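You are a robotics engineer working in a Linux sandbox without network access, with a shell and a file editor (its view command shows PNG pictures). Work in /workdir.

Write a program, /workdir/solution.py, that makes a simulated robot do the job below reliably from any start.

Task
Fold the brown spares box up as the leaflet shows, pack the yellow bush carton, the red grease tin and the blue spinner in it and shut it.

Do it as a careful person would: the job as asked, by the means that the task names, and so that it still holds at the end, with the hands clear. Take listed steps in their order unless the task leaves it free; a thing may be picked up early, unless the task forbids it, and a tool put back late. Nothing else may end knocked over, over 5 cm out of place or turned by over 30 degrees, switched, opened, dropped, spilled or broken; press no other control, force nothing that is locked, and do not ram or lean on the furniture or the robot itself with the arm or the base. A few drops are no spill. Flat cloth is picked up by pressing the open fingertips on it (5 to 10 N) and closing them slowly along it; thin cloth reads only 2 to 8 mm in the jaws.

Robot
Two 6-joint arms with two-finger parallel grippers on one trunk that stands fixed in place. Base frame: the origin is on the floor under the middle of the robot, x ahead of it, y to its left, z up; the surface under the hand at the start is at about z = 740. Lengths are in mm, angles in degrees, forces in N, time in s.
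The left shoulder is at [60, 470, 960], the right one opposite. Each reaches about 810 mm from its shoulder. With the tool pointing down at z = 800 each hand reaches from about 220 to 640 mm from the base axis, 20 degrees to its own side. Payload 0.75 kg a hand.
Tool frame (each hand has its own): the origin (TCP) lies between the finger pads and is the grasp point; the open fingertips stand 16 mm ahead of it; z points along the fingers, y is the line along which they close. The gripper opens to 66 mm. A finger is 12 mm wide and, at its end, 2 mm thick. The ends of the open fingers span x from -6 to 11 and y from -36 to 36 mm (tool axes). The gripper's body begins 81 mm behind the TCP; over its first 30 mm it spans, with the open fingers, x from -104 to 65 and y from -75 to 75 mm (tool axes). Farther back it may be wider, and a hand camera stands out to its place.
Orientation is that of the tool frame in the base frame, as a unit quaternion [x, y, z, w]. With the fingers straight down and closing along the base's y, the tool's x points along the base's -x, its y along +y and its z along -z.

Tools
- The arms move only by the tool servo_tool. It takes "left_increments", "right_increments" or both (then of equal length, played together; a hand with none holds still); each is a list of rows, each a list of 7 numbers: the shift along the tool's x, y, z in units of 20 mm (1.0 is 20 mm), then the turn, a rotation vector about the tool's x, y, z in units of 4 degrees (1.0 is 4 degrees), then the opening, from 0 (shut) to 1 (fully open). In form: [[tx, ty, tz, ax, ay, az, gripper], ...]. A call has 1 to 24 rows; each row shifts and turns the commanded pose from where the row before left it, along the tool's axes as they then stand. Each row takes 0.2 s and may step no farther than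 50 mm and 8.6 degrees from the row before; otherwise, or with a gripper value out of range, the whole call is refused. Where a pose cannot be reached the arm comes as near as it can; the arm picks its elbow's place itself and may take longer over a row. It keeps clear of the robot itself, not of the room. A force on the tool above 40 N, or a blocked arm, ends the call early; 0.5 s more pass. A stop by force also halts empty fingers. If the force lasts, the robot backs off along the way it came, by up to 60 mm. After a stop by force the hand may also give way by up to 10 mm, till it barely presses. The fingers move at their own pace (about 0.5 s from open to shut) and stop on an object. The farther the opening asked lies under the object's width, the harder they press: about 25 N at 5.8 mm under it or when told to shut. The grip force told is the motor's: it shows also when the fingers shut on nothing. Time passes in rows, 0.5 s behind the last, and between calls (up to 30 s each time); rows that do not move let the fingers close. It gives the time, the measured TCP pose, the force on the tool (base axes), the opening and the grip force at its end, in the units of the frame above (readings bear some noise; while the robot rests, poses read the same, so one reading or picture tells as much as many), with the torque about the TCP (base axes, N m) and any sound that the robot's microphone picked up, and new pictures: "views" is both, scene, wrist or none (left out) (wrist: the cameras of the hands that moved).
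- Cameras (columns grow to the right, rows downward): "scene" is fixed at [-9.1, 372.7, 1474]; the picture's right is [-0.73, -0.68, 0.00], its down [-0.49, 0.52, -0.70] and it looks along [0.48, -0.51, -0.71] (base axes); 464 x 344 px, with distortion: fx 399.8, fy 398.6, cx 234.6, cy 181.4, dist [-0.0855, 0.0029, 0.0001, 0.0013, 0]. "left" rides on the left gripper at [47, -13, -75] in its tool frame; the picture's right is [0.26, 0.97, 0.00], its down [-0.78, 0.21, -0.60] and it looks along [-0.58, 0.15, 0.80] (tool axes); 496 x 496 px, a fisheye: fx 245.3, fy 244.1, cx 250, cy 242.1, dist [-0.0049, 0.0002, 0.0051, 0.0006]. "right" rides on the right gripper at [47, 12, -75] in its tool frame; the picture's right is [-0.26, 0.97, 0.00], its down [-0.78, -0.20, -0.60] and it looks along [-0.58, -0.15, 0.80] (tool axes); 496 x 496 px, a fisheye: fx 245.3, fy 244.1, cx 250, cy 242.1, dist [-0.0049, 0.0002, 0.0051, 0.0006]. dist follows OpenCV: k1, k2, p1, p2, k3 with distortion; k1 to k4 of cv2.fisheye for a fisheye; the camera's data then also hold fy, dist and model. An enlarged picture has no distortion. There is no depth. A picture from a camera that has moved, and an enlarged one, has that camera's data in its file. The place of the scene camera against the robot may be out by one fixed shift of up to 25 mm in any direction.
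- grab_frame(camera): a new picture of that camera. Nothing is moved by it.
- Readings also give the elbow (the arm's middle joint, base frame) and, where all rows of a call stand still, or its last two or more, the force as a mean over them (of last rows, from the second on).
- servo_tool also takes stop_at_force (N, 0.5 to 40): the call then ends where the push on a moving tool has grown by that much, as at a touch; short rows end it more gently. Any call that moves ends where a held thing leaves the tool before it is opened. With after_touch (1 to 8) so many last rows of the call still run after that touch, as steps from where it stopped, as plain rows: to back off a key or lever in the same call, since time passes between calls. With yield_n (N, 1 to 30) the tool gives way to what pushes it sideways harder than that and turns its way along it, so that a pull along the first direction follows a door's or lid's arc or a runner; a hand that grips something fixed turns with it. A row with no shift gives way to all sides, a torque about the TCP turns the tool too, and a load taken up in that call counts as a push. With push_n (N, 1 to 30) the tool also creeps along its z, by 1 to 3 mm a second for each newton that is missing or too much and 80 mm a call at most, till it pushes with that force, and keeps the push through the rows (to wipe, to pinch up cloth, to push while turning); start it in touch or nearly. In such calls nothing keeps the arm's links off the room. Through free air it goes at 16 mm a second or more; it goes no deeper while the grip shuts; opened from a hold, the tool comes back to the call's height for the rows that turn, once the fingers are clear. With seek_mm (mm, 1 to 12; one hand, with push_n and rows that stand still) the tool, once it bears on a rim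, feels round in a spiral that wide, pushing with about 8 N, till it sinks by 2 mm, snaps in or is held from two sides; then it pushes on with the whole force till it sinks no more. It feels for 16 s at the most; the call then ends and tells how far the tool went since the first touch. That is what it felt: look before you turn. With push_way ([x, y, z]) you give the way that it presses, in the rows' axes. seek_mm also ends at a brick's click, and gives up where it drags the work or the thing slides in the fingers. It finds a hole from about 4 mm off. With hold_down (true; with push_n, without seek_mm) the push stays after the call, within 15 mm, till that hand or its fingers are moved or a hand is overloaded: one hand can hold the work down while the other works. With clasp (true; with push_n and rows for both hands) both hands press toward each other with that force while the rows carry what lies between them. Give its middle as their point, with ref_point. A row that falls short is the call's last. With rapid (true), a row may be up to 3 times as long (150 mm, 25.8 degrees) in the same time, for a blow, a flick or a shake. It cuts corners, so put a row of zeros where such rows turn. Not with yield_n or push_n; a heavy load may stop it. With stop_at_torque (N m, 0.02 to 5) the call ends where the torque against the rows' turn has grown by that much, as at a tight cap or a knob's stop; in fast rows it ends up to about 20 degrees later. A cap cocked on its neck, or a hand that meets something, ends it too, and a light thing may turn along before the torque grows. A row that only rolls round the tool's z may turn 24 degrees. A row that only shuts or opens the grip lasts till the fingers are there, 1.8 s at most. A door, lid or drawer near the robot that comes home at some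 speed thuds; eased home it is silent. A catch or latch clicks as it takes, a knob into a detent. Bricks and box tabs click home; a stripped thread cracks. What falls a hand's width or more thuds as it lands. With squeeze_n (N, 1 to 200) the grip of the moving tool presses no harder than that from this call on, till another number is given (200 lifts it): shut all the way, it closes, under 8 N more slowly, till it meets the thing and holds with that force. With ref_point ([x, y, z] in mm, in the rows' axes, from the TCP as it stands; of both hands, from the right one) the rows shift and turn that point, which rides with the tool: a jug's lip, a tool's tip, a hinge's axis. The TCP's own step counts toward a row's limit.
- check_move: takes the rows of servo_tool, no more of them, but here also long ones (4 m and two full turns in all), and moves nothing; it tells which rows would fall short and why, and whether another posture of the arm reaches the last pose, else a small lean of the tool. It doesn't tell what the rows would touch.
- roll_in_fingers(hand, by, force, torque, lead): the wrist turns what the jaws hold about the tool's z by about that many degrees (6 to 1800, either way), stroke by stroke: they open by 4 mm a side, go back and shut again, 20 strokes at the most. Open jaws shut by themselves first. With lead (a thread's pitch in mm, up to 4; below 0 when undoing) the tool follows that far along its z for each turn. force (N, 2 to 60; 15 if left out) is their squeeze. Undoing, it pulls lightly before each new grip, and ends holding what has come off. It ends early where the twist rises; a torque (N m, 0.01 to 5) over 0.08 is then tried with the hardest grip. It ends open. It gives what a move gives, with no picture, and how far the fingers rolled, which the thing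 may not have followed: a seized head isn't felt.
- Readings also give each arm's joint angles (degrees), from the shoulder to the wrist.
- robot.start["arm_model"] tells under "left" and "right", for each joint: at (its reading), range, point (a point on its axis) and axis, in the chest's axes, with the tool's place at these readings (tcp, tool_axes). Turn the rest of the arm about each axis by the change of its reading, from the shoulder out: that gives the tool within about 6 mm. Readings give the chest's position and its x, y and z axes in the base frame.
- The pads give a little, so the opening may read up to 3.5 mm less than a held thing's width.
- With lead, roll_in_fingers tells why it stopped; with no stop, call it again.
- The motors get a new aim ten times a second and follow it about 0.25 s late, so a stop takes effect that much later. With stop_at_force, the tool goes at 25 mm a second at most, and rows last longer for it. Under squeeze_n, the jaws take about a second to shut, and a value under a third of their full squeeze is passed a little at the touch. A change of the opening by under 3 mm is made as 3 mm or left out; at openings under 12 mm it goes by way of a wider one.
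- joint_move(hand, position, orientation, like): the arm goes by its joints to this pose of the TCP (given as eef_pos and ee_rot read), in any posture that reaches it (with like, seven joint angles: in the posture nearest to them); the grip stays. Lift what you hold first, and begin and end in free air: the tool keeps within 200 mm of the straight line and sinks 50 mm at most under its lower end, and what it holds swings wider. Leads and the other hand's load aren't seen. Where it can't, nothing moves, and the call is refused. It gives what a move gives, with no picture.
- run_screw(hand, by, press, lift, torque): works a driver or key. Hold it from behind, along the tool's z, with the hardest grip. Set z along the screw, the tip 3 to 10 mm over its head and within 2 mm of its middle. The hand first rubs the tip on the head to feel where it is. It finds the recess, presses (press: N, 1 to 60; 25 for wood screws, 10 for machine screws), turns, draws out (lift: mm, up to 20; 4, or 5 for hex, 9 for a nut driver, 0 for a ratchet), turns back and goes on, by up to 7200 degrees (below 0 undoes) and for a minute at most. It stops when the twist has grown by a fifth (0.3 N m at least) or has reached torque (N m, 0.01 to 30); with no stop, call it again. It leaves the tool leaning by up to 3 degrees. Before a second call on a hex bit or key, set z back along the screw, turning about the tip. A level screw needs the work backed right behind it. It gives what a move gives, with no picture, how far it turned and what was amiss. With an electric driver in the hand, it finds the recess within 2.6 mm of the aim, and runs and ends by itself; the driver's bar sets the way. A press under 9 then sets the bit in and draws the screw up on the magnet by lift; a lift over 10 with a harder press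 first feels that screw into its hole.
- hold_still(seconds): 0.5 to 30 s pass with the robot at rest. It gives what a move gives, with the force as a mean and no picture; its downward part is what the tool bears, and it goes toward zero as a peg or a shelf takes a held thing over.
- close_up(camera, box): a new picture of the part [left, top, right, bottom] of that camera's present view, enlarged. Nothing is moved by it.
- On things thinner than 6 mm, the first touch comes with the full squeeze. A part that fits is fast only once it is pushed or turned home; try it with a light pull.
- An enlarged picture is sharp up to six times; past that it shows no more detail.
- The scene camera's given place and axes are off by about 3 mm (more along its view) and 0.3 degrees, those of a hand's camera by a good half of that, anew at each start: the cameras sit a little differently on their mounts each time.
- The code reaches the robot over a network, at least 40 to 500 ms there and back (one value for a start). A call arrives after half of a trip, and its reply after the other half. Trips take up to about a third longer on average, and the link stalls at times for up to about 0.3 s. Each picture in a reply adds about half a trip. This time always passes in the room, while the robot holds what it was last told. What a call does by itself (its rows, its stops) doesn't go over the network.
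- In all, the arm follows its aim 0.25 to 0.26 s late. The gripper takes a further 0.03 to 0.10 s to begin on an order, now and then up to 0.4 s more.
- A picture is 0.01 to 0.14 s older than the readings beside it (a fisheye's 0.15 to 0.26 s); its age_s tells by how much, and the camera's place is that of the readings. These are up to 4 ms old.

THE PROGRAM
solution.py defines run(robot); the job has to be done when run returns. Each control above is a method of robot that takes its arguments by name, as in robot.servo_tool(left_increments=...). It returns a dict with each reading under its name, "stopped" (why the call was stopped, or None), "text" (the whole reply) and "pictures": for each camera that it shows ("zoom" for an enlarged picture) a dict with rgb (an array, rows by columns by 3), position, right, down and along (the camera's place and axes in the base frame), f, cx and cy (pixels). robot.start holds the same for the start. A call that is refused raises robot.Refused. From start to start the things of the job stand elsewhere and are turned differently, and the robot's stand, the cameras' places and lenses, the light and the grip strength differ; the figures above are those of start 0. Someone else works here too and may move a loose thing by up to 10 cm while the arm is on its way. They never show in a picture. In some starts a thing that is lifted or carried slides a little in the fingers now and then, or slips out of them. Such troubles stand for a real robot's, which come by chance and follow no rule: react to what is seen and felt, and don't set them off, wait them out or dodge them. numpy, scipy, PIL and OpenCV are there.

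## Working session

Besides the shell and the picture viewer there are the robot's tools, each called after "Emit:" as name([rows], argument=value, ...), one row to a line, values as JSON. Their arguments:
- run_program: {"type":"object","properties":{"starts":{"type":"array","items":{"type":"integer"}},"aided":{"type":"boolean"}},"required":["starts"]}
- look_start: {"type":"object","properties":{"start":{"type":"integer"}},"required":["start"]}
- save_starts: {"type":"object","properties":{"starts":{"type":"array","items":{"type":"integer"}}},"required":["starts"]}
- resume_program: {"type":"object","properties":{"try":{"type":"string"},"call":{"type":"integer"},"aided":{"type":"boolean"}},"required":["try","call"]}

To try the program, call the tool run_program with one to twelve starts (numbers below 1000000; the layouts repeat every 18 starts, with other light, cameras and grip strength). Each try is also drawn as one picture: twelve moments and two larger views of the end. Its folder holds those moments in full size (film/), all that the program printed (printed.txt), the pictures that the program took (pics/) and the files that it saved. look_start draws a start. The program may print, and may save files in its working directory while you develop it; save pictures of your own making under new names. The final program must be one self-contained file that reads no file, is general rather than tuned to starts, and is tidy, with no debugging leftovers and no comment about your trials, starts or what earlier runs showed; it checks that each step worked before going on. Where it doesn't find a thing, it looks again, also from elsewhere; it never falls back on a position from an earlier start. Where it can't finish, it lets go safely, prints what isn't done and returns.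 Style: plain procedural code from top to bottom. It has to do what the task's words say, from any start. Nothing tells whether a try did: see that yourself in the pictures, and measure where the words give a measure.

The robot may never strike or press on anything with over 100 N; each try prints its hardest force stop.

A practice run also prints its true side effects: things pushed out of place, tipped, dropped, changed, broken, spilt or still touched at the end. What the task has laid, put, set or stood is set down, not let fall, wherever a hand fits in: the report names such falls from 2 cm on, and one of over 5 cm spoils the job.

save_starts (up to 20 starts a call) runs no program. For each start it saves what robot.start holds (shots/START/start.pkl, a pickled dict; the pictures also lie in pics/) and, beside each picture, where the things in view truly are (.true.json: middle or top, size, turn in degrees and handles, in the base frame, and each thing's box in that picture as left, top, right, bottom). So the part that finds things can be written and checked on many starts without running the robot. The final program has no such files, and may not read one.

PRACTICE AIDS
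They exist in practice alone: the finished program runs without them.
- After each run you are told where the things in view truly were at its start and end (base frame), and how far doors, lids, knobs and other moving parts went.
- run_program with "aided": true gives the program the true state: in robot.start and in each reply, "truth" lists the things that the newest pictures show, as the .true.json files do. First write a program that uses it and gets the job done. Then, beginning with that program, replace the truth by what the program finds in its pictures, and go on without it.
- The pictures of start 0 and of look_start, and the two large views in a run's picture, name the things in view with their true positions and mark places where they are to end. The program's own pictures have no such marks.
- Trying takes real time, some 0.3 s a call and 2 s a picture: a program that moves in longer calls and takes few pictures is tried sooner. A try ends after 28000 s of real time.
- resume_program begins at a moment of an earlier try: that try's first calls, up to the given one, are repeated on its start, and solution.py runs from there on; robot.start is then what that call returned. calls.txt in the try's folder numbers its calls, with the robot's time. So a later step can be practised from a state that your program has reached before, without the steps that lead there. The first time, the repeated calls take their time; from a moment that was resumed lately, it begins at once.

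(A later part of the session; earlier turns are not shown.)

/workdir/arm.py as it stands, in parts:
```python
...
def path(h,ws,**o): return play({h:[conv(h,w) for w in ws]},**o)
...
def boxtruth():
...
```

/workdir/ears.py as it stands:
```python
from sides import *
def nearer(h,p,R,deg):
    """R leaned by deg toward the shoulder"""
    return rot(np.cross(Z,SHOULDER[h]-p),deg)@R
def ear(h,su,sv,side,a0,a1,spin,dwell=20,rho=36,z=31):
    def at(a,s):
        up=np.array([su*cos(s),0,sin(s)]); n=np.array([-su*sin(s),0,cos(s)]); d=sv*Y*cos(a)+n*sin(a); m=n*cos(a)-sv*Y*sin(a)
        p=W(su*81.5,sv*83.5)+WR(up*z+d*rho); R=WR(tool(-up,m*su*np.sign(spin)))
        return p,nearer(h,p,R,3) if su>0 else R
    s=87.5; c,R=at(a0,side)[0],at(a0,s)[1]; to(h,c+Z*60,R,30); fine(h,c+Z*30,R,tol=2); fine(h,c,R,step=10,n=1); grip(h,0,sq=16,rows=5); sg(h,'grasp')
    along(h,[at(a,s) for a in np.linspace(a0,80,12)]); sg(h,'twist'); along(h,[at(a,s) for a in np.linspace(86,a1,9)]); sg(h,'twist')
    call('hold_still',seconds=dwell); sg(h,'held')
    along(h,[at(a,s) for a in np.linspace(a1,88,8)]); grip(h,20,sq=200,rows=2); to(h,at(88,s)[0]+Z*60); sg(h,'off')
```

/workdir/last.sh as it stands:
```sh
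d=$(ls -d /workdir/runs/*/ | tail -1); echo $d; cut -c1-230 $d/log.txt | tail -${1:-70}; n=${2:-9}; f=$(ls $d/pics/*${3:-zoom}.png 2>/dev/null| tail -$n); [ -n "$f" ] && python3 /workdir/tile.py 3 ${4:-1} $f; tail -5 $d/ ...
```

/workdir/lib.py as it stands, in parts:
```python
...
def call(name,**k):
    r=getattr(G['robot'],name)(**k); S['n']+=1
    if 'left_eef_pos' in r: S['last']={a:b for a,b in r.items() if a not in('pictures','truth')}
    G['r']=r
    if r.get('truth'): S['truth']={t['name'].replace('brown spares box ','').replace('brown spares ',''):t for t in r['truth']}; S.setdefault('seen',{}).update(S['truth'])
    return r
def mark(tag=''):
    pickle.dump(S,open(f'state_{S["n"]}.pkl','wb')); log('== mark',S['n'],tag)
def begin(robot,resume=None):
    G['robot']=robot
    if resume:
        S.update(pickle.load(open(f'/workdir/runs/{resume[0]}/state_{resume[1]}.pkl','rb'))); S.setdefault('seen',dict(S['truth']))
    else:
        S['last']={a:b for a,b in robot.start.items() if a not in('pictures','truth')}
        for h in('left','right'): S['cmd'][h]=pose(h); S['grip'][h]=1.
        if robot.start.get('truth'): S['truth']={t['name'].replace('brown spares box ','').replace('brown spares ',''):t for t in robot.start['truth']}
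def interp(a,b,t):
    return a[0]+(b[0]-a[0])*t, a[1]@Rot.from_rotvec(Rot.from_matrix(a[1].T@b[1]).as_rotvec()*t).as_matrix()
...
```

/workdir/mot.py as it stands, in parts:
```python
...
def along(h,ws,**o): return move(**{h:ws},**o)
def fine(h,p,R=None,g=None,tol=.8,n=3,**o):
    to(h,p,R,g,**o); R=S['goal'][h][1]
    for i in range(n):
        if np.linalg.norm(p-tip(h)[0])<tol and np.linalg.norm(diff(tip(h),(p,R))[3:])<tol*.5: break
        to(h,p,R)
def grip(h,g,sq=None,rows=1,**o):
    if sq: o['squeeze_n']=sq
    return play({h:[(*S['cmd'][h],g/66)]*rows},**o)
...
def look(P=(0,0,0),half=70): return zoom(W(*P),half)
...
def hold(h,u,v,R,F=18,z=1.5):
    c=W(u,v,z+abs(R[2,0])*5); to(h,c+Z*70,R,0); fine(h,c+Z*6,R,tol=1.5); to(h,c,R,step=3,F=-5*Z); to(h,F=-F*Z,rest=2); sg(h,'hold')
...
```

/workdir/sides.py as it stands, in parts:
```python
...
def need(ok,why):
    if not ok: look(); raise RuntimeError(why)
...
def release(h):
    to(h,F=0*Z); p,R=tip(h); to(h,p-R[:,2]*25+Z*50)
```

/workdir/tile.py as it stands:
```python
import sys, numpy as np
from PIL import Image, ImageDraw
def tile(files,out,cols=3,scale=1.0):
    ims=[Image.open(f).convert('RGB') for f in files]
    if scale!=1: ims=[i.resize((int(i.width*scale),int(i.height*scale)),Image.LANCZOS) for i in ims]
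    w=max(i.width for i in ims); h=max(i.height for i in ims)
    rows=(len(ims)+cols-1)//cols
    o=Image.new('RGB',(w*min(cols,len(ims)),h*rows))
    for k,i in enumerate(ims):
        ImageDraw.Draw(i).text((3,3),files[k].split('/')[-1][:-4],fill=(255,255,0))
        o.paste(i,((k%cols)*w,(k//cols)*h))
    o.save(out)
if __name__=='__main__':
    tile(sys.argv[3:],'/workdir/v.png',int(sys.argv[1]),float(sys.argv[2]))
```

```bash
cd /workdir; ./last.sh 60
```

```text
/workdir/runs/046_start11/
219 grasp l [ 86.8 120.2  30. ] err [ 0.3  0.7 -0.6] [-0.1  0.1 -0.2] F [ 3. -2. -0.] g 2.4 16.4 | box[ 0. -0.  0.] y-4 t0 eFF=-2 sF=88 eNB=-12 eNF=85 sN=86
220 twist l [46.8 89.7 32.1] err [-0.6 -0.  -0.4] [ 0.2  0.1 -0.2] F [-13.  12.   2.] g 2.2 15.8 | box[ 0. -0.  0.] y-4 t0 eFF=79 sF=87 eNB=-12 eNF=85 sN=86
221 twist l [61.8 52.1 32.3] err [ 0.6 -2.6  0.4] [-0.2 -0.1 -0.7] F [ 5. -6.  3.] g 2.8 16.7 | box[ 0. -0.  0.] y-4 t0 eFF=141 sF=86 eNB=-12 eNF=85 sN=86
222 held l [60.3 51.8 31.1] err [-0.9 -2.9 -0.8] [-0.1  0.  -0.4] F [ 2. -3.  2.] g 2.3 15.9 | box[ 0. -0.  0.] y-4 t0 eFF=142 sF=89 eNB=-12 eNF=85 sN=86
225 off l [49.  83.5 94.2] err [ 2.  -1.3  1.7] [-0.1 -0.1  0.1] F [ 1. -1. -6.] g 20.4 0.0 | box[ 0. -0.  0.] y-4 t0 eFF=85 sF=82 eNB=-12 eNF=85 sN=86
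== mark 226 
232 down l [ -0.6 201.8   1. ] err [-0.6 -1.   1.2] [-0.1  0.   0.1] F [-5.  3.  5.] g 0.0 18.7 | box[ 0. -0.  0.] y-4 t0 eFF=85 sF=82 eNB=-12 eNF=85 sN=86
233 touch l [  1.2 198.7  -0.5] err [ 1.2  2.9 -0.3] [0.2 0.1 0.3] F [-9.  6.  7.] g 0.0 18.1 | box[ 0. -0.  0.] y-4 t0 eFF=85 sF=82 eNB=-12 eNF=85 sN=86
234 push l [ -0.8 194.3  -0.3] err [-0.8 -1.5 -0.1] [-0.   0.1  0. ] F [0. 6. 3.] g 0.0 18.1 | box[ 0. -0.  0.] y-4 t0 eFF=85 sF=82 eNB=-12 eNF=85 sN=86
235 lift l [ -9.3 182.2  13.1] err [ -9.3 -13.    1.9] [-0.3  0.7 -1.4] F [ 5. -3. -8.] g 0.0 18.2 | box[ 0. -0.  0.] y-4 t0 eFF=85 sF=82 eNB=-12 eNF=85 sN=86
236 lift l [ -5.3 177.8  37.6] err [ -5.3 -12.8   4. ] [-0.8  0.2 -1.2] F [ 2. -1. -8.] g 0.0 18.2 | box[ 0. -0.  0.] y-4 t0 eFF=85 sF=82 eNB=-12 eNF=85 sN=86
237 lift l [ -5.  166.5  64.9] err [-5.  -8.6  0.8] [-0.1  0.1 -0.8] F [ 0. -0. -7.] g 0.0 18.1 | box[ 0. -0.  0.] y-4 t0 eFF=85 sF=82 eNB=-12 eNF=85 sN=86
== mark 238 
```

```bash
cd /workdir; cat > front.py <<'E'
from ears import *
def lift(h,v0,r,sv,spin,a1=40,P=7,L=3.5,g=44,lean=5):
    out=WR(sv*Y); ax=np.cross(out,Z); root=W(0,v0); R=rot(ax,-lean)@WR(rot(Z,spin)@DOWN); y=rot(ax,-lean)@out*g/2
    c=root+out*r-Z*1.2
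    to(h,c-y+out*8+Z*50,R,g); fine(h,c-y+out*7+Z*3,R); to(h,c-y+out*6-Z,R,step=2); sg(h,'down'); log(B(tip(h)[0]+y))
    along(h,[(c-y,R),(c-y,R,None,-out*P-Z*2)],step=2); sg(h,'push'); log(B(tip(h)[0]+y))
    for A in((1,3,6),(9,12,15,18),np.linspace(22,a1,5)):
        along(h,[(root+rot(ax,a)@(c-root)-y,R,g,rot(ax,a)@(-out*np.interp(a,[15,30],[P,P*.7])+Z*np.interp(a,[0,15,25],[0,L,L*.4]))) for a in A],rest=0); sg(h,'lift')
    p=tip(h)[0]; to(h,p+out*10+Z*15,F=0*Z); sg(h,'off')
E
cat > solution.py <<'E'
import sys; sys.path.insert(0,'/workdir')
from front import *
@guarded
def run(robot):
    begin(robot,('046_start11',226))
    lift('left',86.5,107.3,1,0); look(); mark()
E
```

```text
(no output)
```

Emit:
resume_program(try="046_start11", call=226, aided=true)

```text
start 11: the program ran to its end; ended at 579 s after 12 calls; force stops 0; side effects: spares box is still touched; picture: runs/047_start11/film.png
truly, at the start (base frame, mm): brown spares box middle [402.0, -103.0, 749.0], turned -180.0 degrees; yellow bush carton middle [435.0, 186.0, 758.0], turned -17.0 degrees; brown spares box inside top [402.0, -105.0, 751.0], turned -180.0 degrees; red grease tin middle [329.0, 254.0, 755.0], turned -84.0 degrees; blue spinner middle [360.0, 171.0, 758.0], turned -111.0 degrees; brown spares box right side middle [295.0, -103.0, 749.0], turned to -0.0 degrees (shut 90.0, open 0.0); black work board middle [402.0, -150.0, 744.0], turned -90.0 degrees; brown spares box right front ear middle [295.0, 9.0, 749.0], turned to -0.0 degrees (shut 90.0, open 0.0); brown spares box front wall middle [402.0, 9.0, 749.0], turned to -0.0 degrees (shut 90.0, open 0.0); brown spares box right back ear middle [295.0, -215.0, 749.0], turned to 0.0 degrees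 (shut 90.0, open 0.0); brown spares box back wall middle [402.0, -216.0, 749.0], turned to -0.0 degrees (shut 90.0, open 0.0); brown spares box wall top middle [402.0, 38.0, 749.0], turned to 0.0 degrees (shut 90.0, open 0.0); brown spares box left side middle [509.0, -103.0, 749.0], turned to -0.0 degrees (shut 90.0, open 0.0); brown spares box inner wall middle [402.0, 66.0, 749.0], turned to 0.0 degrees (shut 90.0, open 0.0); brown spares box left front ear middle [509.0, 9.0, 749.0], turned to -0.0 degrees (shut 90.0, open 0.0); purple plug middle [493.0, 341.0, 746.0], turned 90.0 degrees
truly, at the end (base frame, mm): brown spares box middle [391.0, -14.0, 749.0], turned 176.0 degrees; yellow bush carton middle [296.0, 446.0, 750.0], turned -90.0 degrees; brown spares box inside top [391.0, -16.0, 751.0], turned 176.0 degrees; red grease tin middle [299.0, 371.0, 750.0], turned -81.0 degrees; blue spinner middle [298.0, 288.0, 750.0], turned -110.0 degrees; brown spares box back wall middle [382.0, -126.0, 749.0], turned to 0.0 degrees (shut 90.0, open 0.0); black work board middle [402.0, -151.0, 744.0], turned -90.0 degrees; brown spares box left back ear middle [467.0, -132.0, 775.0], turned to -0.7 degrees (shut 90.0, open 0.0); brown spares box wall top middle [402.0, 127.0, 750.0], turned to -0.2 degrees (shut 90.0, open 0.0); brown spares box right back ear middle [293.0, -118.0, 774.0], turned to -12.0 degrees (shut 90.0, open 0.0); brown spares box inner wall middle [404.0, 155.0, 749.0], turned to 0.0 degrees (shut 90.0, open 0.0); brown spares box left side middle [476.0, -20.0, 775.0], turned to 82.1 degrees (shut 90.0, open 0.0); brown spares box front wall middle [399.0, 98.0, 749.0], turned to 0.1 degrees (shut 90.0, open 0.0); brown spares box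 right side middle [308.0, -7.0, 775.0], turned to 85.6 degrees (shut 90.0, open 0.0); brown spares box right front ear middle [343.0, 76.0, 777.0], turned to 85.3 degrees (shut 90.0, open 0.0); brown spares box left front ear middle [453.0, 67.0, 779.0], turned to 85.0 degrees (shut 90.0, open 0.0)
truly, parts that move: brown spares box right side turns from 90 (shut) to 0 (open) degrees: -0 at the start, -0 to 85.6 on the way, 85.6 at the end; brown spares box right front ear turns from 90 (shut) to 0 (open) degrees: -0 at the start, -0 to 85.3 on the way, 85.3 at the end; brown spares box front wall turns from 90 (shut) to 0 (open) degrees: -0 at the start, -0 to 9.6 on the way, 0.1 at the end; brown spares box right back ear turns from 90 (shut) to 0 (open) degrees: 0 at the start, -12.1 to 0 on the way, -12 at the end; brown spares box back wall turns from 90 (shut) to 0 (open) degrees: -0 at the start, -0 to -0 on the way, 0 at the end; brown spares box wall top turns from 90 (shut) to 0 (open) degrees: 0 at the start, -0.2 to 9.2 on the way, -0.2 at the end; brown spares box left side turns from 90 (shut) to 0 (open) degrees: -0 at the start, -0 to 90.3 on the way, 82.1 at the end; brown spares box inner wall turns from 90 (shut) to 0 (open) degrees: 0 at the start, 0 to 8.4 on the way, 0 at the end
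```

```bash
cd /workdir; ./last.sh 60
```

```text
/workdir/runs/047_start11/
232 down l [  0.6 177.3   1. ] err [ 0.6 -0.6  1.3] [-0.1 -0.4 -0.3] F [-6.  4.  9.] g 44.4 0.1 | box[ 0. -0.  0.] y-4 t0 eFF=85 sF=82 eNB=-12 eNF=85 sN=86
[  0.6 199.2  -0.9]
233 push l [  1.4 170.4   1.3] err [ 1.4 -1.5  0.6] [-0.1  0.2  0.9] F [-11.  16.  10.] g 46.1 4.1 | box[ 0. -0.  0.] y-4 t0 eFF=85 sF=82 eNB=-12 eNF=85 sN=86
[  1.4 192.3  -0.6]
234 lift l [  3.3 168.6  10.4] err [ 3.3 -2.8 -1.5] [-0.5 -0.4  0.2] F [ 1.  6. -8.] g 45.6 3.0 | box[ 1. -1.  0.] y-4 t0 fw=3 in=1 eFF=85 sF=82 eNB=-12 eNF=85 sN=86 top=2
235 lift l [  4.  162.6  34.4] err [ 4.  -4.4  0.4] [-0.6 -0.9 -0.1] F [ 0.  6. -6.] g 45.5 3.0 | box[ 2. -2.  0.] y-4 t0 fw=10 in=8 eFF=85 sF=82 eNB=-12 eNF=85 sN=86 top=9
236 lift l [ -4.6 134.5  71. ] err [ -4.6 -13.    1. ] [-0.8 -0.7 -1.1] F [ 1. -2. -7.] g 44.4 0.0 | box[ 2. -2.  0.] y-4 t0 eFF=85 sF=82 eNB=-12 eNF=85 sN=86
237 off l [ -4.3 145.7  85.8] err [ 0.3  1.2 -0.2] [ 0.6 -0.1 -0.3] F [10. -9. -4.] g 44.4 0.1 | box[ 2. -2.  0.] y-4 t0 eFF=85 sF=82 eNB=-12 eNF=85 sN=86
== mark 238 
```

```bash
cd /workdir; cat > front.py <<'E'
from ears import *
def lift(h,v0,r,sv,spin,a1=45,P=10,L=3,g=44,lean=5):
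    out=WR(sv*Y); ax=np.cross(out,Z); root=W(0,v0); R=rot(ax,-lean)@WR(rot(Z,spin)@DOWN); y=rot(ax,-lean)@out*g/2
    c=root+out*r-Z*1.2
    to(h,c-y+out*8+Z*50,R,g); fine(h,c-y+out*7+Z*3,R); to(h,c-y+out*6-Z,R,step=2); sg(h,'down'); log(B(tip(h)[0]+y))
    along(h,[(c-y,R),(c-y,R,None,-out*P*.6-Z*2)],step=2); sg(h,'push'); log(B(tip(h)[0]+y))
    for A in((1,4,8,12,16,20),(23,26),(29,32),np.linspace(36,a1,3)):
        along(h,[(root+rot(ax,a)@(c-root-out*np.interp(a,[5,25],[0,2.5]))-y,R,g,rot(ax,a)@(-out*np.interp(a,[0,10,30,45],[P*.7,P,P,P*.7])+Z*np.interp(a,[0,20,35],[0,L,L*.4]))) for a in A],rest=0); sg(h,'lift')
    p=tip(h)[0]; to(h,p+out*10+Z*15,F=0*Z); sg(h,'off')
E
cat > solution.py <<'E'
import sys; sys.path.insert(0,'/workdir')
from front import *
@guarded
def run(robot):
    begin(robot,('046_start11',226)); to('right',F=-18*Z+Y*1.5)
    lift('left',86.5,107.3,1,0); look(); mark()
E
```

```text
(no output)
```

Emit:
resume_program(try="046_start11", call=226, aided=true)

```text
start 11: the program ran to its end; ended at 583 s after 14 calls; force stops 0; side effects: spares box is still touched; picture: runs/048_start11/film.png
truly, at the start (base frame, mm): brown spares box middle [402.0, -103.0, 749.0], turned -180.0 degrees; yellow bush carton middle [435.0, 186.0, 758.0], turned -17.0 degrees; brown spares box inside top [402.0, -105.0, 751.0], turned -180.0 degrees; red grease tin middle [329.0, 254.0, 755.0], turned -84.0 degrees; blue spinner middle [360.0, 171.0, 758.0], turned -111.0 degrees; brown spares box right side middle [295.0, -103.0, 749.0], turned to -0.0 degrees (shut 90.0, open 0.0); black work board middle [402.0, -150.0, 744.0], turned -90.0 degrees; brown spares box right front ear middle [295.0, 9.0, 749.0], turned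 to -0.0 degrees (shut 90.0, open 0.0); brown spares box front wall middle [402.0, 9.0, 749.0], turned to -0.0 degrees (shut 90.0, open 0.0); brown spares box right back ear middle [295.0, -215.0, 749.0], turned to 0.0 degrees (shut 90.0, open 0.0); brown spares box back wall middle [402.0, -216.0, 749.0], turned to -0.0 degrees (shut 90.0, open 0.0); brown spares box wall top middle [402.0, 38.0, 749.0], turned to 0.0 degrees (shut 90.0, open 0.0); brown spares box left side middle [509.0, -103.0, 749.0], turned to -0.0 degrees (shut 90.0, open 0.0); brown spares box inner wall middle [402.0, 66.0, 749.0], turned to 0.0 degrees (shut 90.0, open 0.0); brown spares box left front ear middle [509.0, 9.0, 749.0], turned to -0.0 degrees (shut 90.0, open 0.0); purple plug middle [493.0, 341.0, 746.0], turned 90.0 degrees
truly, at the end (base frame, mm): brown spares box middle [390.0, -14.0, 749.0], turned 175.0 degrees; yellow bush carton middle [296.0, 446.0, 750.0], turned -90.0 degrees; brown spares box inside top [390.0, -16.0, 751.0], turned 175.0 degrees; red grease tin middle [299.0, 371.0, 750.0], turned -81.0 degrees; blue spinner middle [298.0, 288.0, 750.0], turned -110.0 degrees; brown spares box back wall middle [381.0, -126.0, 749.0], turned to 0.0 degrees (shut 90.0, open 0.0); black work board middle [402.0, -151.0, 744.0], turned -90.0 degrees; brown spares box left back ear middle [467.0, -132.0, 775.0], turned to -0.7 degrees (shut 90.0, open 0.0); brown spares box inner wall middle [404.0, 154.0, 755.0], turned to -1.2 degrees (shut 90.0, open 0.0); brown spares box right back ear middle [292.0, -118.0, 774.0], turned to -12.0 degrees (shut 90.0, open 0.0); brown spares box wall top middle [402.0, 127.0, 750.0], turned to 11.3 degrees (shut 90.0, open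 0.0); brown spares box left side middle [475.0, -21.0, 775.0], turned to 82.1 degrees (shut 90.0, open 0.0); brown spares box right front ear middle [343.0, 76.0, 777.0], turned to 85.2 degrees (shut 90.0, open 0.0); brown spares box right side middle [307.0, -7.0, 775.0], turned to 85.6 degrees (shut 90.0, open 0.0); brown spares box front wall middle [399.0, 98.0, 749.0], turned to -0.0 degrees (shut 90.0, open 0.0); brown spares box left front ear middle [453.0, 67.0, 779.0], turned to 84.9 degrees (shut 90.0, open 0.0)
truly, parts that move: brown spares box right side turns from 90 (shut) to 0 (open) degrees: -0 at the start, -0 to 85.6 on the way, 85.6 at the end; brown spares box right front ear turns from 90 (shut) to 0 (open) degrees: -0 at the start, -0 to 85.3 on the way, 85.2 at the end; brown spares box front wall turns from 90 (shut) to 0 (open) degrees: -0 at the start, -0 to 4.7 on the way, -0 at the end; brown spares box right back ear turns from 90 (shut) to 0 (open) degrees: 0 at the start, -12 to 0 on the way, -12 at the end; brown spares box back wall turns from 90 (shut) to 0 (open) degrees: -0 at the start, -0 to -0 on the way, 0 at the end; brown spares box wall top turns from 90 (shut) to 0 (open) degrees: 0 at the start, 0 to 33.4 on the way, 11.3 at the end; brown spares box left side turns from 90 (shut) to 0 (open) degrees: -0 at the start, -0 to 82.2 on the way, 82.1 at the end; brown spares box inner wall turns from 90 (shut) to 0 (open) degrees: 0 at the start, -1.2 to 15 on the way, -1.2 at the end
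```

```bash
cd /workdir; ./last.sh 60
```

```text
/workdir/runs/048_start11/
233 down l [ -1.  179.8   1.1] err [-1.   2.   1.4] [0.3 0.2 0.4] F [-4.  4.  9.] g 44.5 0.4 | box[ 0. -0.  0.] y-4 t0 eFF=85 sF=82 eNB=-12 eNF=85 sN=86
[ -1.  201.8  -0.8]
234 push l [  0.4 170.5   1.3] err [ 0.4 -1.4  0.6] [-0.2  0.1  0.7] F [-10.  13.   9.] g 45.6 3.9 | box[-1. -0.  0.] y-4 t0 eFF=85 sF=82 eNB=-12 eNF=85 sN=86
[  0.4 192.4  -0.6]
235 lift l [  3.5 157.6  38.4] err [ 3.5 -6.4  1.6] [-1.  -1.1  0.1] F [-1. 10. -5.] g 46.2 4.5 | box[ 1. -2.  0.] y-5 t0 fw=4 in=15 eFF=85 sF=82 eNB=-12 eNF=85 sN=86 top=19
236 lift l [  3.3 148.1  49.6] err [  3.3 -11.2   2.8] [-1.5 -1.5 -0.5] F [ 2.  5. -4.] g 45.3 2.3 | box[ 1. -2.  0.] y-5 t0 fw=5 in=15 eFF=85 sF=82 eNB=-12 eNF=85 sN=86 top=33
237 lift l [ -8.7 130.1  57.1] err [ -8.7 -24.    0.6] [-1.3 -1.1 -1.9] F [ 0. -2. -7.] g 44.4 0.1 | box[ 1. -2.  0.] y-5 t0 in=-1 eFF=85 sF=82 eNB=-12 eNF=85 sN=86 top=11
238 lift l [ -5.2 126.   74. ] err [ -5.2 -13.5  -1.2] [-0.8 -0.6 -1.4] F [ 1. -1. -7.] g 44.4 0.1 | box[ 1. -2.  0.] y-5 t0 in=-1 eFF=85 sF=82 eNB=-12 eNF=85 sN=86 top=11
239 off l [ -3.2 138.5  88.9] err [ 2.   2.5 -0.1] [ 0.5 -0.1 -0.2] F [10. -9. -5.] g 44.4 0.1 | box[ 1. -2.  0.] y-5 t0 in=-1 eFF=85 sF=82 eNB=-12 eNF=85 sN=86 top=11
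== mark 240 
```

```bash
cd /workdir; cat > front.py <<'E'
from ears import *
def lift(h,v0,r,sv,spin,a1=48,P=10,L=3,g=44,lean=5):
    out=WR(sv*Y); ax=np.cross(out,Z); root=W(0,v0); R=rot(ax,-lean)@WR(rot(Z,spin)@DOWN); y=rot(ax,-lean)@out*g/2
    c=root+out*r-Z*1.2
    to(h,c-y+out*8+Z*50,R,g); fine(h,c-y+out*7+Z*3,R); to(h,c-y+out*6-Z,R,step=2); sg(h,'down')
    along(h,[(c-y,R),(c-y,R,None,-out*P*.6-Z*2)],step=2); sg(h,'push')
    along(h,[(root+rot(ax,a)@(c-root)-y+Z*np.interp(a,[0,25],[0,4]),R,g,rot(ax,a)@(-out*np.interp(a,[0,10,30,45],[P*.7,P,P,P*.7])+Z*np.interp(a,[0,25,40],[0,L,L*.6]))) for a in np.linspace(2,a1,9)],rest=0); sg(h,'lift')
    p=tip(h)[0]; to(h,p+out*15+Z*15,F=0*Z); sg(h,'off')
def chainpt(a,rho,off=0):
    """a point on the inner wall, rho from its crease and off from its middle plane to the outer side, and the wall's direction"""
    d=lambda t:np.array([0,cos(t),sin(t)]); c=np.cumsum(a)
    return np.array([0,86.5,0])+d(c[0])*51.3+d(c[1])*6.8+d(c[2])*rho+d(c[2]-90)*off,c[2]
def raise_front(h,top):
    Rt=lambda phi:WR(rot(X,phi-90)@DOWN); g=24; R=Rt(48); y=WR(rot(X,-42)@Y)*g/2; rho=22
    c=W(0,196,1.5)
    to(h,c-y+WR(Y*12+Z*40),R,g); fine(h,c-y+WR(Y*6)+Z*2,R); to(h,W(0,183,1)-y,R,step=4); sg(h,'under')
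    along(h,[(W(*chainpt((2,a,3),r,2)[0])-y,R,g,WR(Z*2-Y*2)) for a,r in((16,35),(25,28),(34,24),(43,rho))]); sg(h,'ramp')
    to(h,W(*chainpt((2,43,3),rho)[0]),R,0,squeeze_n=20,rest=4); sg(h,'grasp')
    for A in((5,10,15,20,25),(32,40,50,60),(70,80,91)):
        ws=[]
        for a in A:
            p,phi=chainpt((a,np.interp(a,[2,45,90],[46,15,0]),0),rho); ws.append((W(*p),Rt(phi),0,WR(rot(X,a)@Z*np.interp(a,[0,15,30],[2,6,3]))))
        along(h,ws); sg(h,'raise')
E
cat > solution.py <<'E'
import sys; sys.path.insert(0,'/workdir')
from front import *
@guarded
def run(robot):
    begin(robot,('046_start11',226)); to('left',W(0,220,120)); release('right'); hold('right',0,45,WR(rot(X,38)@DOWN),16); mark()
    lift('left',137.8,56,1,0); boxtruth(); mark()
    raise_front('left',now('top')); look(); mark()
E
```

```text
(no output)
```

Emit:
resume_program(try="046_start11", call=226, aided=true)

```text
start 11: the program ran to its end; ended at 607 s after 25 calls; force stops 0; side effects: spares box is still touched; picture: runs/049_start11/film.png
truly, at the start (base frame, mm): brown spares box middle [402.0, -103.0, 749.0], turned -180.0 degrees; yellow bush carton middle [435.0, 186.0, 758.0], turned -17.0 degrees; brown spares box inside top [402.0, -105.0, 751.0], turned -180.0 degrees; red grease tin middle [329.0, 254.0, 755.0], turned -84.0 degrees; blue spinner middle [360.0, 171.0, 758.0], turned -111.0 degrees; brown spares box right side middle [295.0, -103.0, 749.0], turned to -0.0 degrees (shut 90.0, open 0.0); black work board middle [402.0, -150.0, 744.0], turned -90.0 degrees; brown spares box right front ear middle [295.0, 9.0, 749.0], turned to -0.0 degrees (shut 90.0, open 0.0); brown spares box front wall middle [402.0, 9.0, 749.0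], turned to -0.0 degrees (shut 90.0, open 0.0); brown spares box right back ear middle [295.0, -215.0, 749.0], turned to 0.0 degrees (shut 90.0, open 0.0); brown spares box back wall middle [402.0, -216.0, 749.0], turned to -0.0 degrees (shut 90.0, open 0.0); brown spares box wall top middle [402.0, 38.0, 749.0], turned to 0.0 degrees (shut 90.0, open 0.0); brown spares box left side middle [509.0, -103.0, 749.0], turned to -0.0 degrees (shut 90.0, open 0.0); brown spares box inner wall middle [402.0, 66.0, 749.0], turned to 0.0 degrees (shut 90.0, open 0.0); brown spares box left front ear middle [509.0, 9.0, 749.0], turned to -0.0 degrees (shut 90.0, open 0.0); purple plug middle [493.0, 341.0, 746.0], turned 90.0 degrees
truly, at the end (base frame, mm): brown spares box middle [389.0, -14.0, 749.0], turned 176.0 degrees; yellow bush carton middle [296.0, 446.0, 750.0], turned -90.0 degrees; brown spares box inside top [389.0, -16.0, 751.0], turned 176.0 degrees; red grease tin middle [299.0, 371.0, 750.0], turned -81.0 degrees; blue spinner middle [298.0, 288.0, 750.0], turned -110.0 degrees; brown spares box left front ear middle [452.0, 67.0, 779.0], turned to 85.0 degrees (shut 90.0, open 0.0); brown spares box right front ear middle [341.0, 75.0, 777.0], turned to 85.3 degrees (shut 90.0, open 0.0); brown spares box front wall middle [398.0, 98.0, 749.0], turned to -0.0 degrees (shut 90.0, open 0.0); brown spares box left side middle [474.0, -21.0, 775.0], turned to 82.1 degrees (shut 90.0, open 0.0); brown spares box right side middle [306.0, -8.0, 775.0], turned to 85.6 degrees (shut 90.0, open 0.0); brown spares box wall top middle [400.0, 126.0, 750.0], turned to 2.0 degrees (shut 90.0, open 0.0); brown spares box inner wall middle [402.0, 155.0, 751.0], turned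 to 0.8 degrees (shut 90.0, open 0.0); brown spares box back wall middle [381.0, -126.0, 749.0], turned to 0.0 degrees (shut 90.0, open 0.0); brown spares box left back ear middle [466.0, -132.0, 775.0], turned to -0.7 degrees (shut 90.0, open 0.0); black work board middle [402.0, -151.0, 744.0], turned -90.0 degrees; brown spares box right back ear middle [292.0, -119.0, 774.0], turned to -12.0 degrees (shut 90.0, open 0.0)
truly, parts that move: brown spares box right side turns from 90 (shut) to 0 (open) degrees: -0 at the start, -0 to 85.6 on the way, 85.6 at the end; brown spares box right front ear turns from 90 (shut) to 0 (open) degrees: -0 at the start, -0 to 85.3 on the way, 85.3 at the end; brown spares box front wall turns from 90 (shut) to 0 (open) degrees: -0 at the start, -0 to 9.4 on the way, -0 at the end; brown spares box right back ear turns from 90 (shut) to 0 (open) degrees: 0 at the start, -12 to 0 on the way, -12 at the end; brown spares box back wall turns from 90 (shut) to 0 (open) degrees: -0 at the start, -0 to -0 on the way, 0 at the end; brown spares box wall top turns from 90 (shut) to 0 (open) degrees: 0 at the start, 0 to 15.2 on the way, 2 at the end; brown spares box left side turns from 90 (shut) to 0 (open) degrees: -0 at the start, -0 to 82.2 on the way, 82.1 at the end; brown spares box inner wall turns from 90 (shut) to 0 (open) degrees: 0 at the start, -0.6 to 14.2 on the way, 0.8 at the end
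```

```bash
cd /workdir; ./last.sh 60
```

```text
/workdir/runs/049_start11/
236 hold r [-1.4 45.2  2.8] err [-0.1 -0.3 -0. ] [-0.3  0.1 -0.4] F [4. 6. 8.] g 0.0 20.6 | box[0. 1. 0.] y-4 t0 eFF=85 sF=82 eNB=-12 eNF=85 sN=86
== mark 236 
239 down l [ -1.1 179.6   1.1] err [-1.1  1.7  1.4] [0.3 0.3 0.1] F [-12.  10.   9.] g 44.4 1.8 | box[ 0. -0.  0.] y-4 t0 eFF=85 sF=82 eNB=-12 eNF=85 sN=86
240 push l [  1.5 170.3   1.1] err [ 1.5 -1.6  0.4] [-0.3  0.1  1. ] F [-4. 10. 10.] g 45.6 4.7 | box[ 0. -0.  0.] y-4 t0 eFF=85 sF=82 eNB=-12 eNF=85 sN=86
241 lift l [  2.4 156.8  43.2] err [ 2.4  2.6 -3.5] [-0.  -0.2  0.4] F [-1.  8. -6.] g 45.3 4.1 | box[-0. -2.  0.] y-4 t0 fw=9 in=14 eFF=85 sF=82 eNB=-12 eNF=85 sN=86 top=15
242 off l [  3.1 171.1  58.2] err [ 0.7 -0.7  0. ] [0.1 0.1 0.3] F [10. -8. -6.] g 43.8 0.0 | box[-0. -2.  0.] y-4 t0 eFF=85 sF=82 eNB=-12 eNF=85 sN=86
== mark 242 
245 under l [  4.8 183.8   8.4] err [ 4.8  9.8 -0.6] [0.4 0.1 1.1] F [-8. 10.  9.] g 24.3 1.8 | box[-0.  0.  0.] y-4 t0 eFF=85 sF=82 eNB=-12 eNF=85 sN=86
246 ramp l [ -1.6 143.9  33.8] err [-1.6 -6.   4.1] [-0.5 -0.1 -0.6] F [ 4. -1. -7.] g 23.8 0.0 | box[-0.  0.  0.] y-4 t0 eFF=85 sF=82 eNB=-12 eNF=85 sN=86 top=2
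247 grasp l [ -3.6 155.   24.8] err [-3.6 -2.3  1.8] [-0.3 -0.  -0.2] F [ 0. -0.  3.] g 0.0 19.9 | box[-0.  0.  0.] y-4 t0 eFF=85 sF=82 eNB=-12 eNF=85 sN=86 top=2
248 raise l [ -0.2 144.8  49.8] err [-0.2 -5.   4.7] [-0.7 -0.1 -0.3] F [ 2. -0. -7.] g 0.0 19.8 | box[-0.  0.  0.] y-4 t0 eFF=85 sF=82 eNB=-12 eNF=85 sN=86 top=2
249 raise l [ -2.3 114.8  74.9] err [-2.3 -7.2  3.4] [-0.7 -0.3 -0.4] F [-8.  7.  2.] g 0.0 20.3 | box[-0.  0.  0.] y-4 t0 eFF=85 sF=82 eNB=-12 eNF=85 sN=86 top=2
   !! hands 14 low 148 platform-x 999
250 raise l [-4.9 74.9 81. ] err [ -4.9 -10.2   0.9] [-0.8 -0.1 -0.8] F [-10.  12.   0.] g 0.0 20.3 | box[-0.  0.  0.] y-4 t0 eFF=85 sF=82 eNB=-12 eNF=85 sN=86 top=2
== mark 251 
```

```bash
cd /workdir; python3 - <<'E'
s=open('front.py').read()
a=s.index("def lift"); b=s.index("def chainpt")
s=s[:a]+'''def lift(h,v0,sv,path,g=44,lean=5):
    out=WR(sv*Y); ax=np.cross(out,Z); R=rot(ax,-lean)@WR(DOWN); y=rot(ax,-lean)@out*g/2; c=W(0,v0,-1.2)-y
    to(h,c+out*8+Z*50,R,g); fine(h,c+out*8+Z*3,R); to(h,c+out*7-Z,R,step=2); sg(h,'down')
    along(h,[(c,R),(c,R,None,-out*5-Z*2)],step=2); sg(h,'push')
    along(h,[(c-out*d+Z*z,R,g,-out*P+Z*L) for d,z,P,L in path],rest=0,step=6); sg(h,'lift')
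    p=tip(h)[0]; to(h,p+out*15+Z*15,F=0*Z); sg(h,'off')
FRONT=[(0,3,7,0),(2,14,9,-1),(8,30,12,-3),(14,40,12,-3.5),(22,47,9,-3),(30,52,6,-3)]
'''+s[b:]
s=s.replace("[2,6,3]","[2,4,2.5]")
open('front.py','w').write(s)
E
cat > solution.py <<'E'
import sys; sys.path.insert(0,'/workdir')
from front import *
@guarded
def run(robot):
    begin(robot,('046_start11',226)); to('left',W(0,220,120)); release('right'); hold('right',0,-30,WR(rot(X,38)@DOWN),18); to('right',F=-18*Z+Y*2); mark()
    lift('left',193.8,1,FRONT); boxtruth(); mark(); need(now('top')+now('in')>8,'flat')
    raise_front('left',now('top')); look(); mark()
E
```

```text
(no output)
```

Emit:
resume_program(try="046_start11", call=226, aided=true)

```text
start 11: the program ran to its end; ended at 609 s after 27 calls; force stops 0; side effects: spares box is still touched; spares box inner is still touched; picture: runs/050_start11/film.png
truly, at the start (base frame, mm): brown spares box middle [402.0, -103.0, 749.0], turned -180.0 degrees; yellow bush carton middle [435.0, 186.0, 758.0], turned -17.0 degrees; brown spares box inside top [402.0, -105.0, 751.0], turned -180.0 degrees; red grease tin middle [329.0, 254.0, 755.0], turned -84.0 degrees; blue spinner middle [360.0, 171.0, 758.0], turned -111.0 degrees; brown spares box right side middle [295.0, -103.0, 749.0], turned to -0.0 degrees (shut 90.0, open 0.0); black work board middle [402.0, -150.0, 744.0], turned -90.0 degrees; brown spares box right front ear middle [295.0, 9.0, 749.0], turned to -0.0 degrees (shut 90.0, open 0.0); brown spares box front wall middle [402.0, 9.0, 749.0], turned to -0.0 degrees (shut 90.0, open 0.0); brown spares box right back ear middle [295.0, -215.0, 749.0], turned to 0.0 degrees (shut 90.0, open 0.0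); brown spares box back wall middle [402.0, -216.0, 749.0], turned to -0.0 degrees (shut 90.0, open 0.0); brown spares box wall top middle [402.0, 38.0, 749.0], turned to 0.0 degrees (shut 90.0, open 0.0); brown spares box left side middle [509.0, -103.0, 749.0], turned to -0.0 degrees (shut 90.0, open 0.0); brown spares box inner wall middle [402.0, 66.0, 749.0], turned to 0.0 degrees (shut 90.0, open 0.0); brown spares box left front ear middle [509.0, 9.0, 749.0], turned to -0.0 degrees (shut 90.0, open 0.0); purple plug middle [493.0, 341.0, 746.0], turned 90.0 degrees
truly, at the end (base frame, mm): brown spares box middle [390.0, -14.0, 749.0], turned 176.0 degrees; yellow bush carton middle [296.0, 446.0, 750.0], turned -90.0 degrees; brown spares box inside top [390.0, -15.0, 751.0], turned 176.0 degrees; blue spinner middle [298.0, 288.0, 750.0], turned -110.0 degrees; brown spares box inner wall middle [396.0, 71.0, 832.0], turned to 3.1 degrees (shut 90.0, open 0.0); brown spares box wall top middle [396.0, 72.0, 804.0], turned to -0.0 degrees (shut 90.0, open 0.0); brown spares box front wall middle [396.0, 73.0, 775.0], turned to 90.2 degrees (shut 90.0, open 0.0); brown spares box back wall middle [382.0, -126.0, 749.0], turned to 0.0 degrees (shut 90.0, open 0.0); brown spares box left front ear middle [452.0, 65.0, 779.0], turned to 89.8 degrees (shut 90.0, open 0.0); brown spares box right front ear middle [342.0, 73.0, 777.0], turned to 89.8 degrees (shut 90.0, open 0.0); brown spares box left side middle [475.0, -20.0, 775.0], turned to 81.6 degrees (shut 90.0, open 0.0); brown spares box right side middle [306.0, -8.0, 775.0], turned to 85.1 degrees (shut 90.0, open 0.0); black work board middle [402.0, -151.0, 744.0], turned -90.0 degrees; brown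 spares box left back ear middle [467.0, -131.0, 775.0], turned to -0.7 degrees (shut 90.0, open 0.0); brown spares box right back ear middle [292.0, -118.0, 774.0], turned to -12.0 degrees (shut 90.0, open 0.0); brown spares box lid middle [374.0, -232.0, 749.0], turned to -0.0 degrees (shut 90.0, open 0.0)
truly, parts that move: brown spares box right side turns from 90 (shut) to 0 (open) degrees: -0 at the start, -0 to 85.6 on the way, 85.1 at the end; brown spares box right front ear turns from 90 (shut) to 0 (open) degrees: -0 at the start, -0 to 89.8 on the way, 89.8 at the end; brown spares box front wall turns from 90 (shut) to 0 (open) degrees: -0 at the start, -0 to 90.2 on the way, 90.2 at the end; brown spares box right back ear turns from 90 (shut) to 0 (open) degrees: 0 at the start, -12 to 0 on the way, -12 at the end; brown spares box back wall turns from 90 (shut) to 0 (open) degrees: -0 at the start, -0 to 0.2 on the way, 0 at the end; brown spares box wall top turns from 90 (shut) to 0 (open) degrees: 0 at the start, 0 to 16.7 on the way, -0 at the end; brown spares box left side turns from 90 (shut) to 0 (open) degrees: -0 at the start, -0 to 82.2 on the way, 81.6 at the end; brown spares box inner wall turns from 90 (shut) to 0 (open) degrees: 0 at the start, 0 to 51.8 on the way, 3.1 at the end
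```

```bash
cd /workdir; ./last.sh 60
```

```text
/workdir/runs/050_start11/
235 hold r [ -0.3 -31.5   2.5] err [ 0.  -0.1 -0.2] [-0.4 -0.3 -0.2] F [ 4.  3. 13.] g 0.0 20.1 | box[ 0. -0.  0.] y-4 t0 eFF=85 sF=82 eNB=-12 eNF=85 sN=86
== mark 236 
241 down l [  1.1 178.3   1. ] err [ 1.1 -0.6  1.3] [ 0.  -0.3  0.1] F [-9.  7.  4.] g 43.9 0.1 | box[ 0. -0.  0.] y-4 t0 eFF=85 sF=82 eNB=-12 eNF=85 sN=86
242 push l [  0.2 170.8   1.2] err [ 0.2 -1.1  0.5] [-0.1  0.1  0.6] F [-6. 10.  9.] g 45.2 3.8 | box[ 0. -0.  0.] y-4 t0 eFF=85 sF=82 eNB=-12 eNF=85 sN=86
243 lift l [  2.5 136.4  53.1] err [ 2.5 -5.5  0.4] [-0.9 -1.  -0.4] F [-7. 11.  3.] g 44.4 0.9 | box[ 1. -2.  0.] y-4 t0 fw=3 in=52 eFF=85 sF=82 eNB=-12 eNF=85 sN=86 top=17
244 off l [  3.6 151.6  66.8] err [ 1.2  0.2 -1.3] [ 0.1 -0.   0.2] F [ 9. -9. -5.] g 43.8 0.1 | box[ 1. -2.  0.] y-4 t0 in=24 eFF=85 sF=82 eNB=-12 eNF=85 sN=86 top=3
== mark 244 
247 under l [ -0.3 173.6   9.2] err [-0.3 -0.5  0.2] [ 0.1 -0.2  0.3] F [-7.  3.  5.] g 23.8 0.0 | box[-0. -0.  0.] y-4 t0 in=21 eFF=85 sF=82 eNB=-12 eNF=85 sN=86 top=2
248 ramp l [  1.3 150.   31.4] err [1.3 0.1 1.8] [-0.1  0.  -0.2] F [ 1.  2. -8.] g 24.2 1.2 | box[-0. -0.  0.] y-4 t0 fw=7 in=32 eFF=85 sF=82 eNB=-12 eNF=85 sN=86 top=8
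249 grasp l [  1.4 156.4  25.5] err [ 1.4 -0.9  2.6] [-0.1 -0.2  0.3] F [2. 1. 3.] g 2.1 19.6 | box[-0. -0.  0.] y-4 t0 fw=10 in=31 eFF=85 sF=82 eNB=-12 eNF=85 sN=86 top=8
250 raise l [  0.5 148.   44.6] err [ 0.5 -1.7 -0.5] [0.1 0.1 0.2] F [  2.  -0. -11.] g 2.1 19.4 | box[-0. -0.  0.] y-4 t0 fw=29 in=21 eFF=85 sF=82 eNB=-12 eNF=85 sN=86 top=5
251 raise l [  0.2 122.4  69.4] err [ 0.2  0.4 -2.1] [0.3 0.2 0.1] F [-10.   8.  -4.] g 2.1 19.6 | box[-0. -0.  1.] y-4 t0 fw=60 in=10 eFF=85 sF=82 eNB=-12 eNF=85 sN=86 top=2
252 raise l [ 0.9 85.8 77.9] err [ 0.9  0.7 -2.2] [0.1 0.  0.2] F [-11.  17.   0.] g 2.2 19.7 | box[-0. -0.  0.] y-4 t0 fw=90 in=3 eFF=90 sF=82 eNB=-12 eNF=90 sN=85
== mark 253 
```

```bash
cd /workdir; cat >> front.py <<'E'
def let_go(h):
    Rt=lambda phi:WR(rot(X,phi-90)@DOWN); ws=[]
    for a in(80,70,60,54):
        p,phi=chainpt((a,2,18),22); ws.append((W(*p),Rt(phi),0,0*Z))
    along(h,ws); grip(h,30,sq=200,rows=2); p,R=tip(h); to(h,p-R[:,2]*50); sg(h,'let go')
def roll(h,a0):
    R=WR(DOWN); rho=37
    def at(a,back=None,off=2.5):
        p,phi=chainpt(a,rho,off); p=p+Y*(1 if phi<200 else 0); g=min(56,back-p[1]) if back else 56
        return W(*(p+Y*g/2)),R,g,WR(rot(X,phi)@Z*2.5*np.array([0,phi<200,1]))
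    c=at(a0,off=22)[0]; to(h,c+Z*40,R,56); to(h,c,R); sg(h,'behind')
    along(h,[at(np.array(a0)+(np.array([91,8,50])-a0)*t) for t in np.linspace(0,1,8)]); sg(h,'up')
    along(h,[at((91,t,i),95) for t,i in((10,60),(13,70),(16,78),(20,85))]); sg(h,'over'); look((0,60,30),40)
    for A in(((27,85),(35,85)),((45,85),(55,85)),((65,85),(75,85))):
        along(h,[at((90,t,i),88.5) for t,i in A],squeeze_n=25); sg(h,'down')
    look((0,60,30),40)
    to(h,W(0,83.1,13),R,0,0*Z,rest=4); sg(h,'pinch')
    grip(h,30,sq=200,rows=3); sg(h,'open'); to(h,W(0,83,110)); sg(h,'off')
E
cat > solution.py <<'E'
import sys; sys.path.insert(0,'/workdir')
from front import *
@guarded
def run(robot):
    begin(robot,('050_start11',253)); call('hold_still',seconds=20); let_go('left'); boxtruth(); mark()
    roll('left',(now('fw'),now('top'),now('in'))); look((0,60,30),40); mark()
E
```

```text
(no output)
```

Emit:
resume_program(try="050_start11", call=253, aided=true)

```text
start 11: the program ran to its end; ended at 658 s after 17 calls; force stops 0; side effects: spares box is still touched; picture: runs/051_start11/film.png
truly, at the start (base frame, mm): brown spares box middle [402.0, -103.0, 749.0], turned -180.0 degrees; yellow bush carton middle [435.0, 186.0, 758.0], turned -17.0 degrees; brown spares box inside top [402.0, -105.0, 751.0], turned -180.0 degrees; red grease tin middle [329.0, 254.0, 755.0], turned -84.0 degrees; blue spinner middle [360.0, 171.0, 758.0], turned -111.0 degrees; brown spares box right side middle [295.0, -103.0, 749.0], turned to -0.0 degrees (shut 90.0, open 0.0); black work board middle [402.0, -150.0, 744.0], turned -90.0 degrees; brown spares box right front ear middle [295.0, 9.0, 749.0], turned to -0.0 degrees (shut 90.0, open 0.0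); brown spares box front wall middle [402.0, 9.0, 749.0], turned to -0.0 degrees (shut 90.0, open 0.0); brown spares box right back ear middle [295.0, -215.0, 749.0], turned to 0.0 degrees (shut 90.0, open 0.0); brown spares box back wall middle [402.0, -216.0, 749.0], turned to -0.0 degrees (shut 90.0, open 0.0); brown spares box wall top middle [402.0, 38.0, 749.0], turned to 0.0 degrees (shut 90.0, open 0.0); brown spares box left side middle [509.0, -103.0, 749.0], turned to -0.0 degrees (shut 90.0, open 0.0); brown spares box inner wall middle [402.0, 66.0, 749.0], turned to 0.0 degrees (shut 90.0, open 0.0); brown spares box left front ear middle [509.0, 9.0, 749.0], turned to -0.0 degrees (shut 90.0, open 0.0); purple plug middle [493.0, 341.0, 746.0], turned 90.0 degrees
truly, at the end (base frame, mm): brown spares box middle [390.0, -14.0, 749.0], turned 176.0 degrees; yellow bush carton middle [296.0, 446.0, 750.0], turned -90.0 degrees; brown spares box inside top [390.0, -16.0, 751.0], turned 176.0 degrees; red grease tin middle [299.0, 371.0, 750.0], turned -81.0 degrees; blue spinner middle [298.0, 288.0, 750.0], turned -110.0 degrees; brown spares box inner wall middle [397.0, 85.0, 811.0], turned to 66.4 degrees (shut 90.0, open 0.0); brown spares box back wall middle [382.0, -126.0, 749.0], turned to 0.0 degrees (shut 90.0, open 0.0); brown spares box wall top middle [398.0, 104.0, 793.0], turned to 24.9 degrees (shut 90.0, open 0.0); brown spares box left side middle [474.0, -20.0, 775.0], turned to 82.2 degrees (shut 90.0, open 0.0); brown spares box right side middle [307.0, -8.0, 775.0], turned to 87.2 degrees (shut 90.0, open 0.0); black work board middle [402.0, -151.0, 744.0], turned -90.0 degrees; brown spares box left back ear middle [467.0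, -131.0, 775.0], turned to -0.7 degrees (shut 90.0, open 0.0); brown spares box front wall middle [397.0, 88.0, 770.0], turned to 52.4 degrees (shut 90.0, open 0.0); brown spares box left front ear middle [452.0, 68.0, 779.0], turned to 85.0 degrees (shut 90.0, open 0.0); brown spares box right front ear middle [342.0, 75.0, 776.0], turned to 85.3 degrees (shut 90.0, open 0.0); brown spares box right back ear middle [293.0, -118.0, 775.0], turned to -12.0 degrees (shut 90.0, open 0.0)
truly, parts that move: brown spares box right side turns from 90 (shut) to 0 (open) degrees: -0 at the start, -0 to 87.6 on the way, 87.2 at the end; brown spares box right front ear turns from 90 (shut) to 0 (open) degrees: -0 at the start, -0 to 98.8 on the way, 85.3 at the end; brown spares box front wall turns from 90 (shut) to 0 (open) degrees: -0 at the start, -0 to 91.1 on the way, 52.4 at the end; brown spares box right back ear turns from 90 (shut) to 0 (open) degrees: 0 at the start, -12 to 0 on the way, -12 at the end; brown spares box back wall turns from 90 (shut) to 0 (open) degrees: -0 at the start, -0 to 0.2 on the way, 0 at the end; brown spares box wall top turns from 90 (shut) to 0 (open) degrees: 0 at the start, 0 to 51.3 on the way, 24.9 at the end; brown spares box left side turns from 90 (shut) to 0 (open) degrees: -0 at the start, -0 to 87.5 on the way, 82.2 at the end; brown spares box inner wall turns from 90 (shut) to 0 (open) degrees: 0 at the start, 0 to 122.6 on the way, 66.4 at the end
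```

```bash
cd /workdir; ./last.sh 60
```

```text
/workdir/runs/051_start11/
257 let go l [ -0.  141.1 113.3] err [ 0.6  0.6 -0.4] [ 0.1 -0.3  0. ] F [ 2. -2. -7.] g 30.0 0.0 | box[-0. -0.  0.] y-4 t0 fw=52 in=17 eFF=85 sF=82 eNB=-12 eNF=85 sN=85 top=4
== mark 257 
259 behind l [ -1.5 183.8  73.5] err [-1.5  0.3 -0.9] [ 0.   0.3 -0. ] F [ 1. -0.  5.] g 56.2 0.0 | box[ 0. -0.  0.] y-4 t0 fw=52 in=17 eFF=85 sF=82 eNB=-12 eNF=85 sN=85 top=4
260 up l [-0.7 83.1 77.4] err [-0.7  0.  -1.8] [ 0.1  0.4 -0.2] F [-11.  15.   2.] g 55.7 0.2 | box[ 0. -0.  0.] y-4 t0 fw=91 in=42 eFF=94 sF=81 eNB=-12 eNF=97 sN=84 top=17
261 over l [ 0.5 73.4 51.1] err [0.5 1.9 1.2] [ 0.4  0.  -0.3] F [1. 0. 9.] g 46.9 0.0 | box[ 0. -0.  0.] y-4 t0 fw=91 in=69 eFF=95 sF=81 eNB=-12 eNF=99 sN=84 top=33
263 down l [ 1.3 69.8 41.3] err [1.3 0.9 0.8] [-0.1  0.1  0.1] F [-2.  5.  8.] g 39.8 0.1 | box[ 0. -0.  0.] y-4 t0 fw=91 in=85 eFF=93 sF=83 eNB=-12 eNF=95 sN=84 top=32
264 down l [ 1.7 71.1 35.5] err [ 1.7 -0.8  7. ] [-0.5 -0.1 -0.2] F [ 1. -1. 13.] g 33.7 2.1 | box[ 0. -0.  0.] y-4 t0 fw=91 in=97 eFF=92 sF=83 eNB=-12 eNF=93 sN=84 top=31
265 down l [ 2.2 73.5 30.7] err [ 2.2 -3.2 11.6] [-0.3 -0.7 -0.1] F [-4.  4. 21.] g 27.3 20.8 | box[ 0. -0.  0.] y-4 t0 fw=91 in=108 eFF=91 sF=85 eNB=-12 eNF=91 sN=85 top=32
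267 pinch l [ 2.8 81.9 21.9] err [ 2.8 -1.2  8.9] [-0.6 -0.1 -0.2] F [-2.  2. 19.] g 11.0 15.7 | box[ 0. -0.  0.] y-4 t0 fw=90 in=123 eFF=90 sF=87 eNB=-12 eNF=90 sN=87 top=51
268 open l [ 0.2 82.3 11.4] err [ 0.2 -0.8 -1.6] [-0.   0.2 -0.2] F [-3.  3.  7.] g 30.6 0.4 | box[ 0. -0.  0.] y-4 t0 fw=90 in=117 eFF=90 sF=88 eNB=-12 eNF=90 sN=88 top=46
269 off l [  1.   82.5 111.4] err [ 1.  -0.5  1.4] [ 0.1 -0.1  0.2] F [ 2. -2. -5.] g 30.4 0.1 | box[ 0. -0.  0.] y-4 t0 fw=52 in=66 eFF=85 sF=82 eNB=-12 eNF=85 sN=87 top=25
== mark 270 
```

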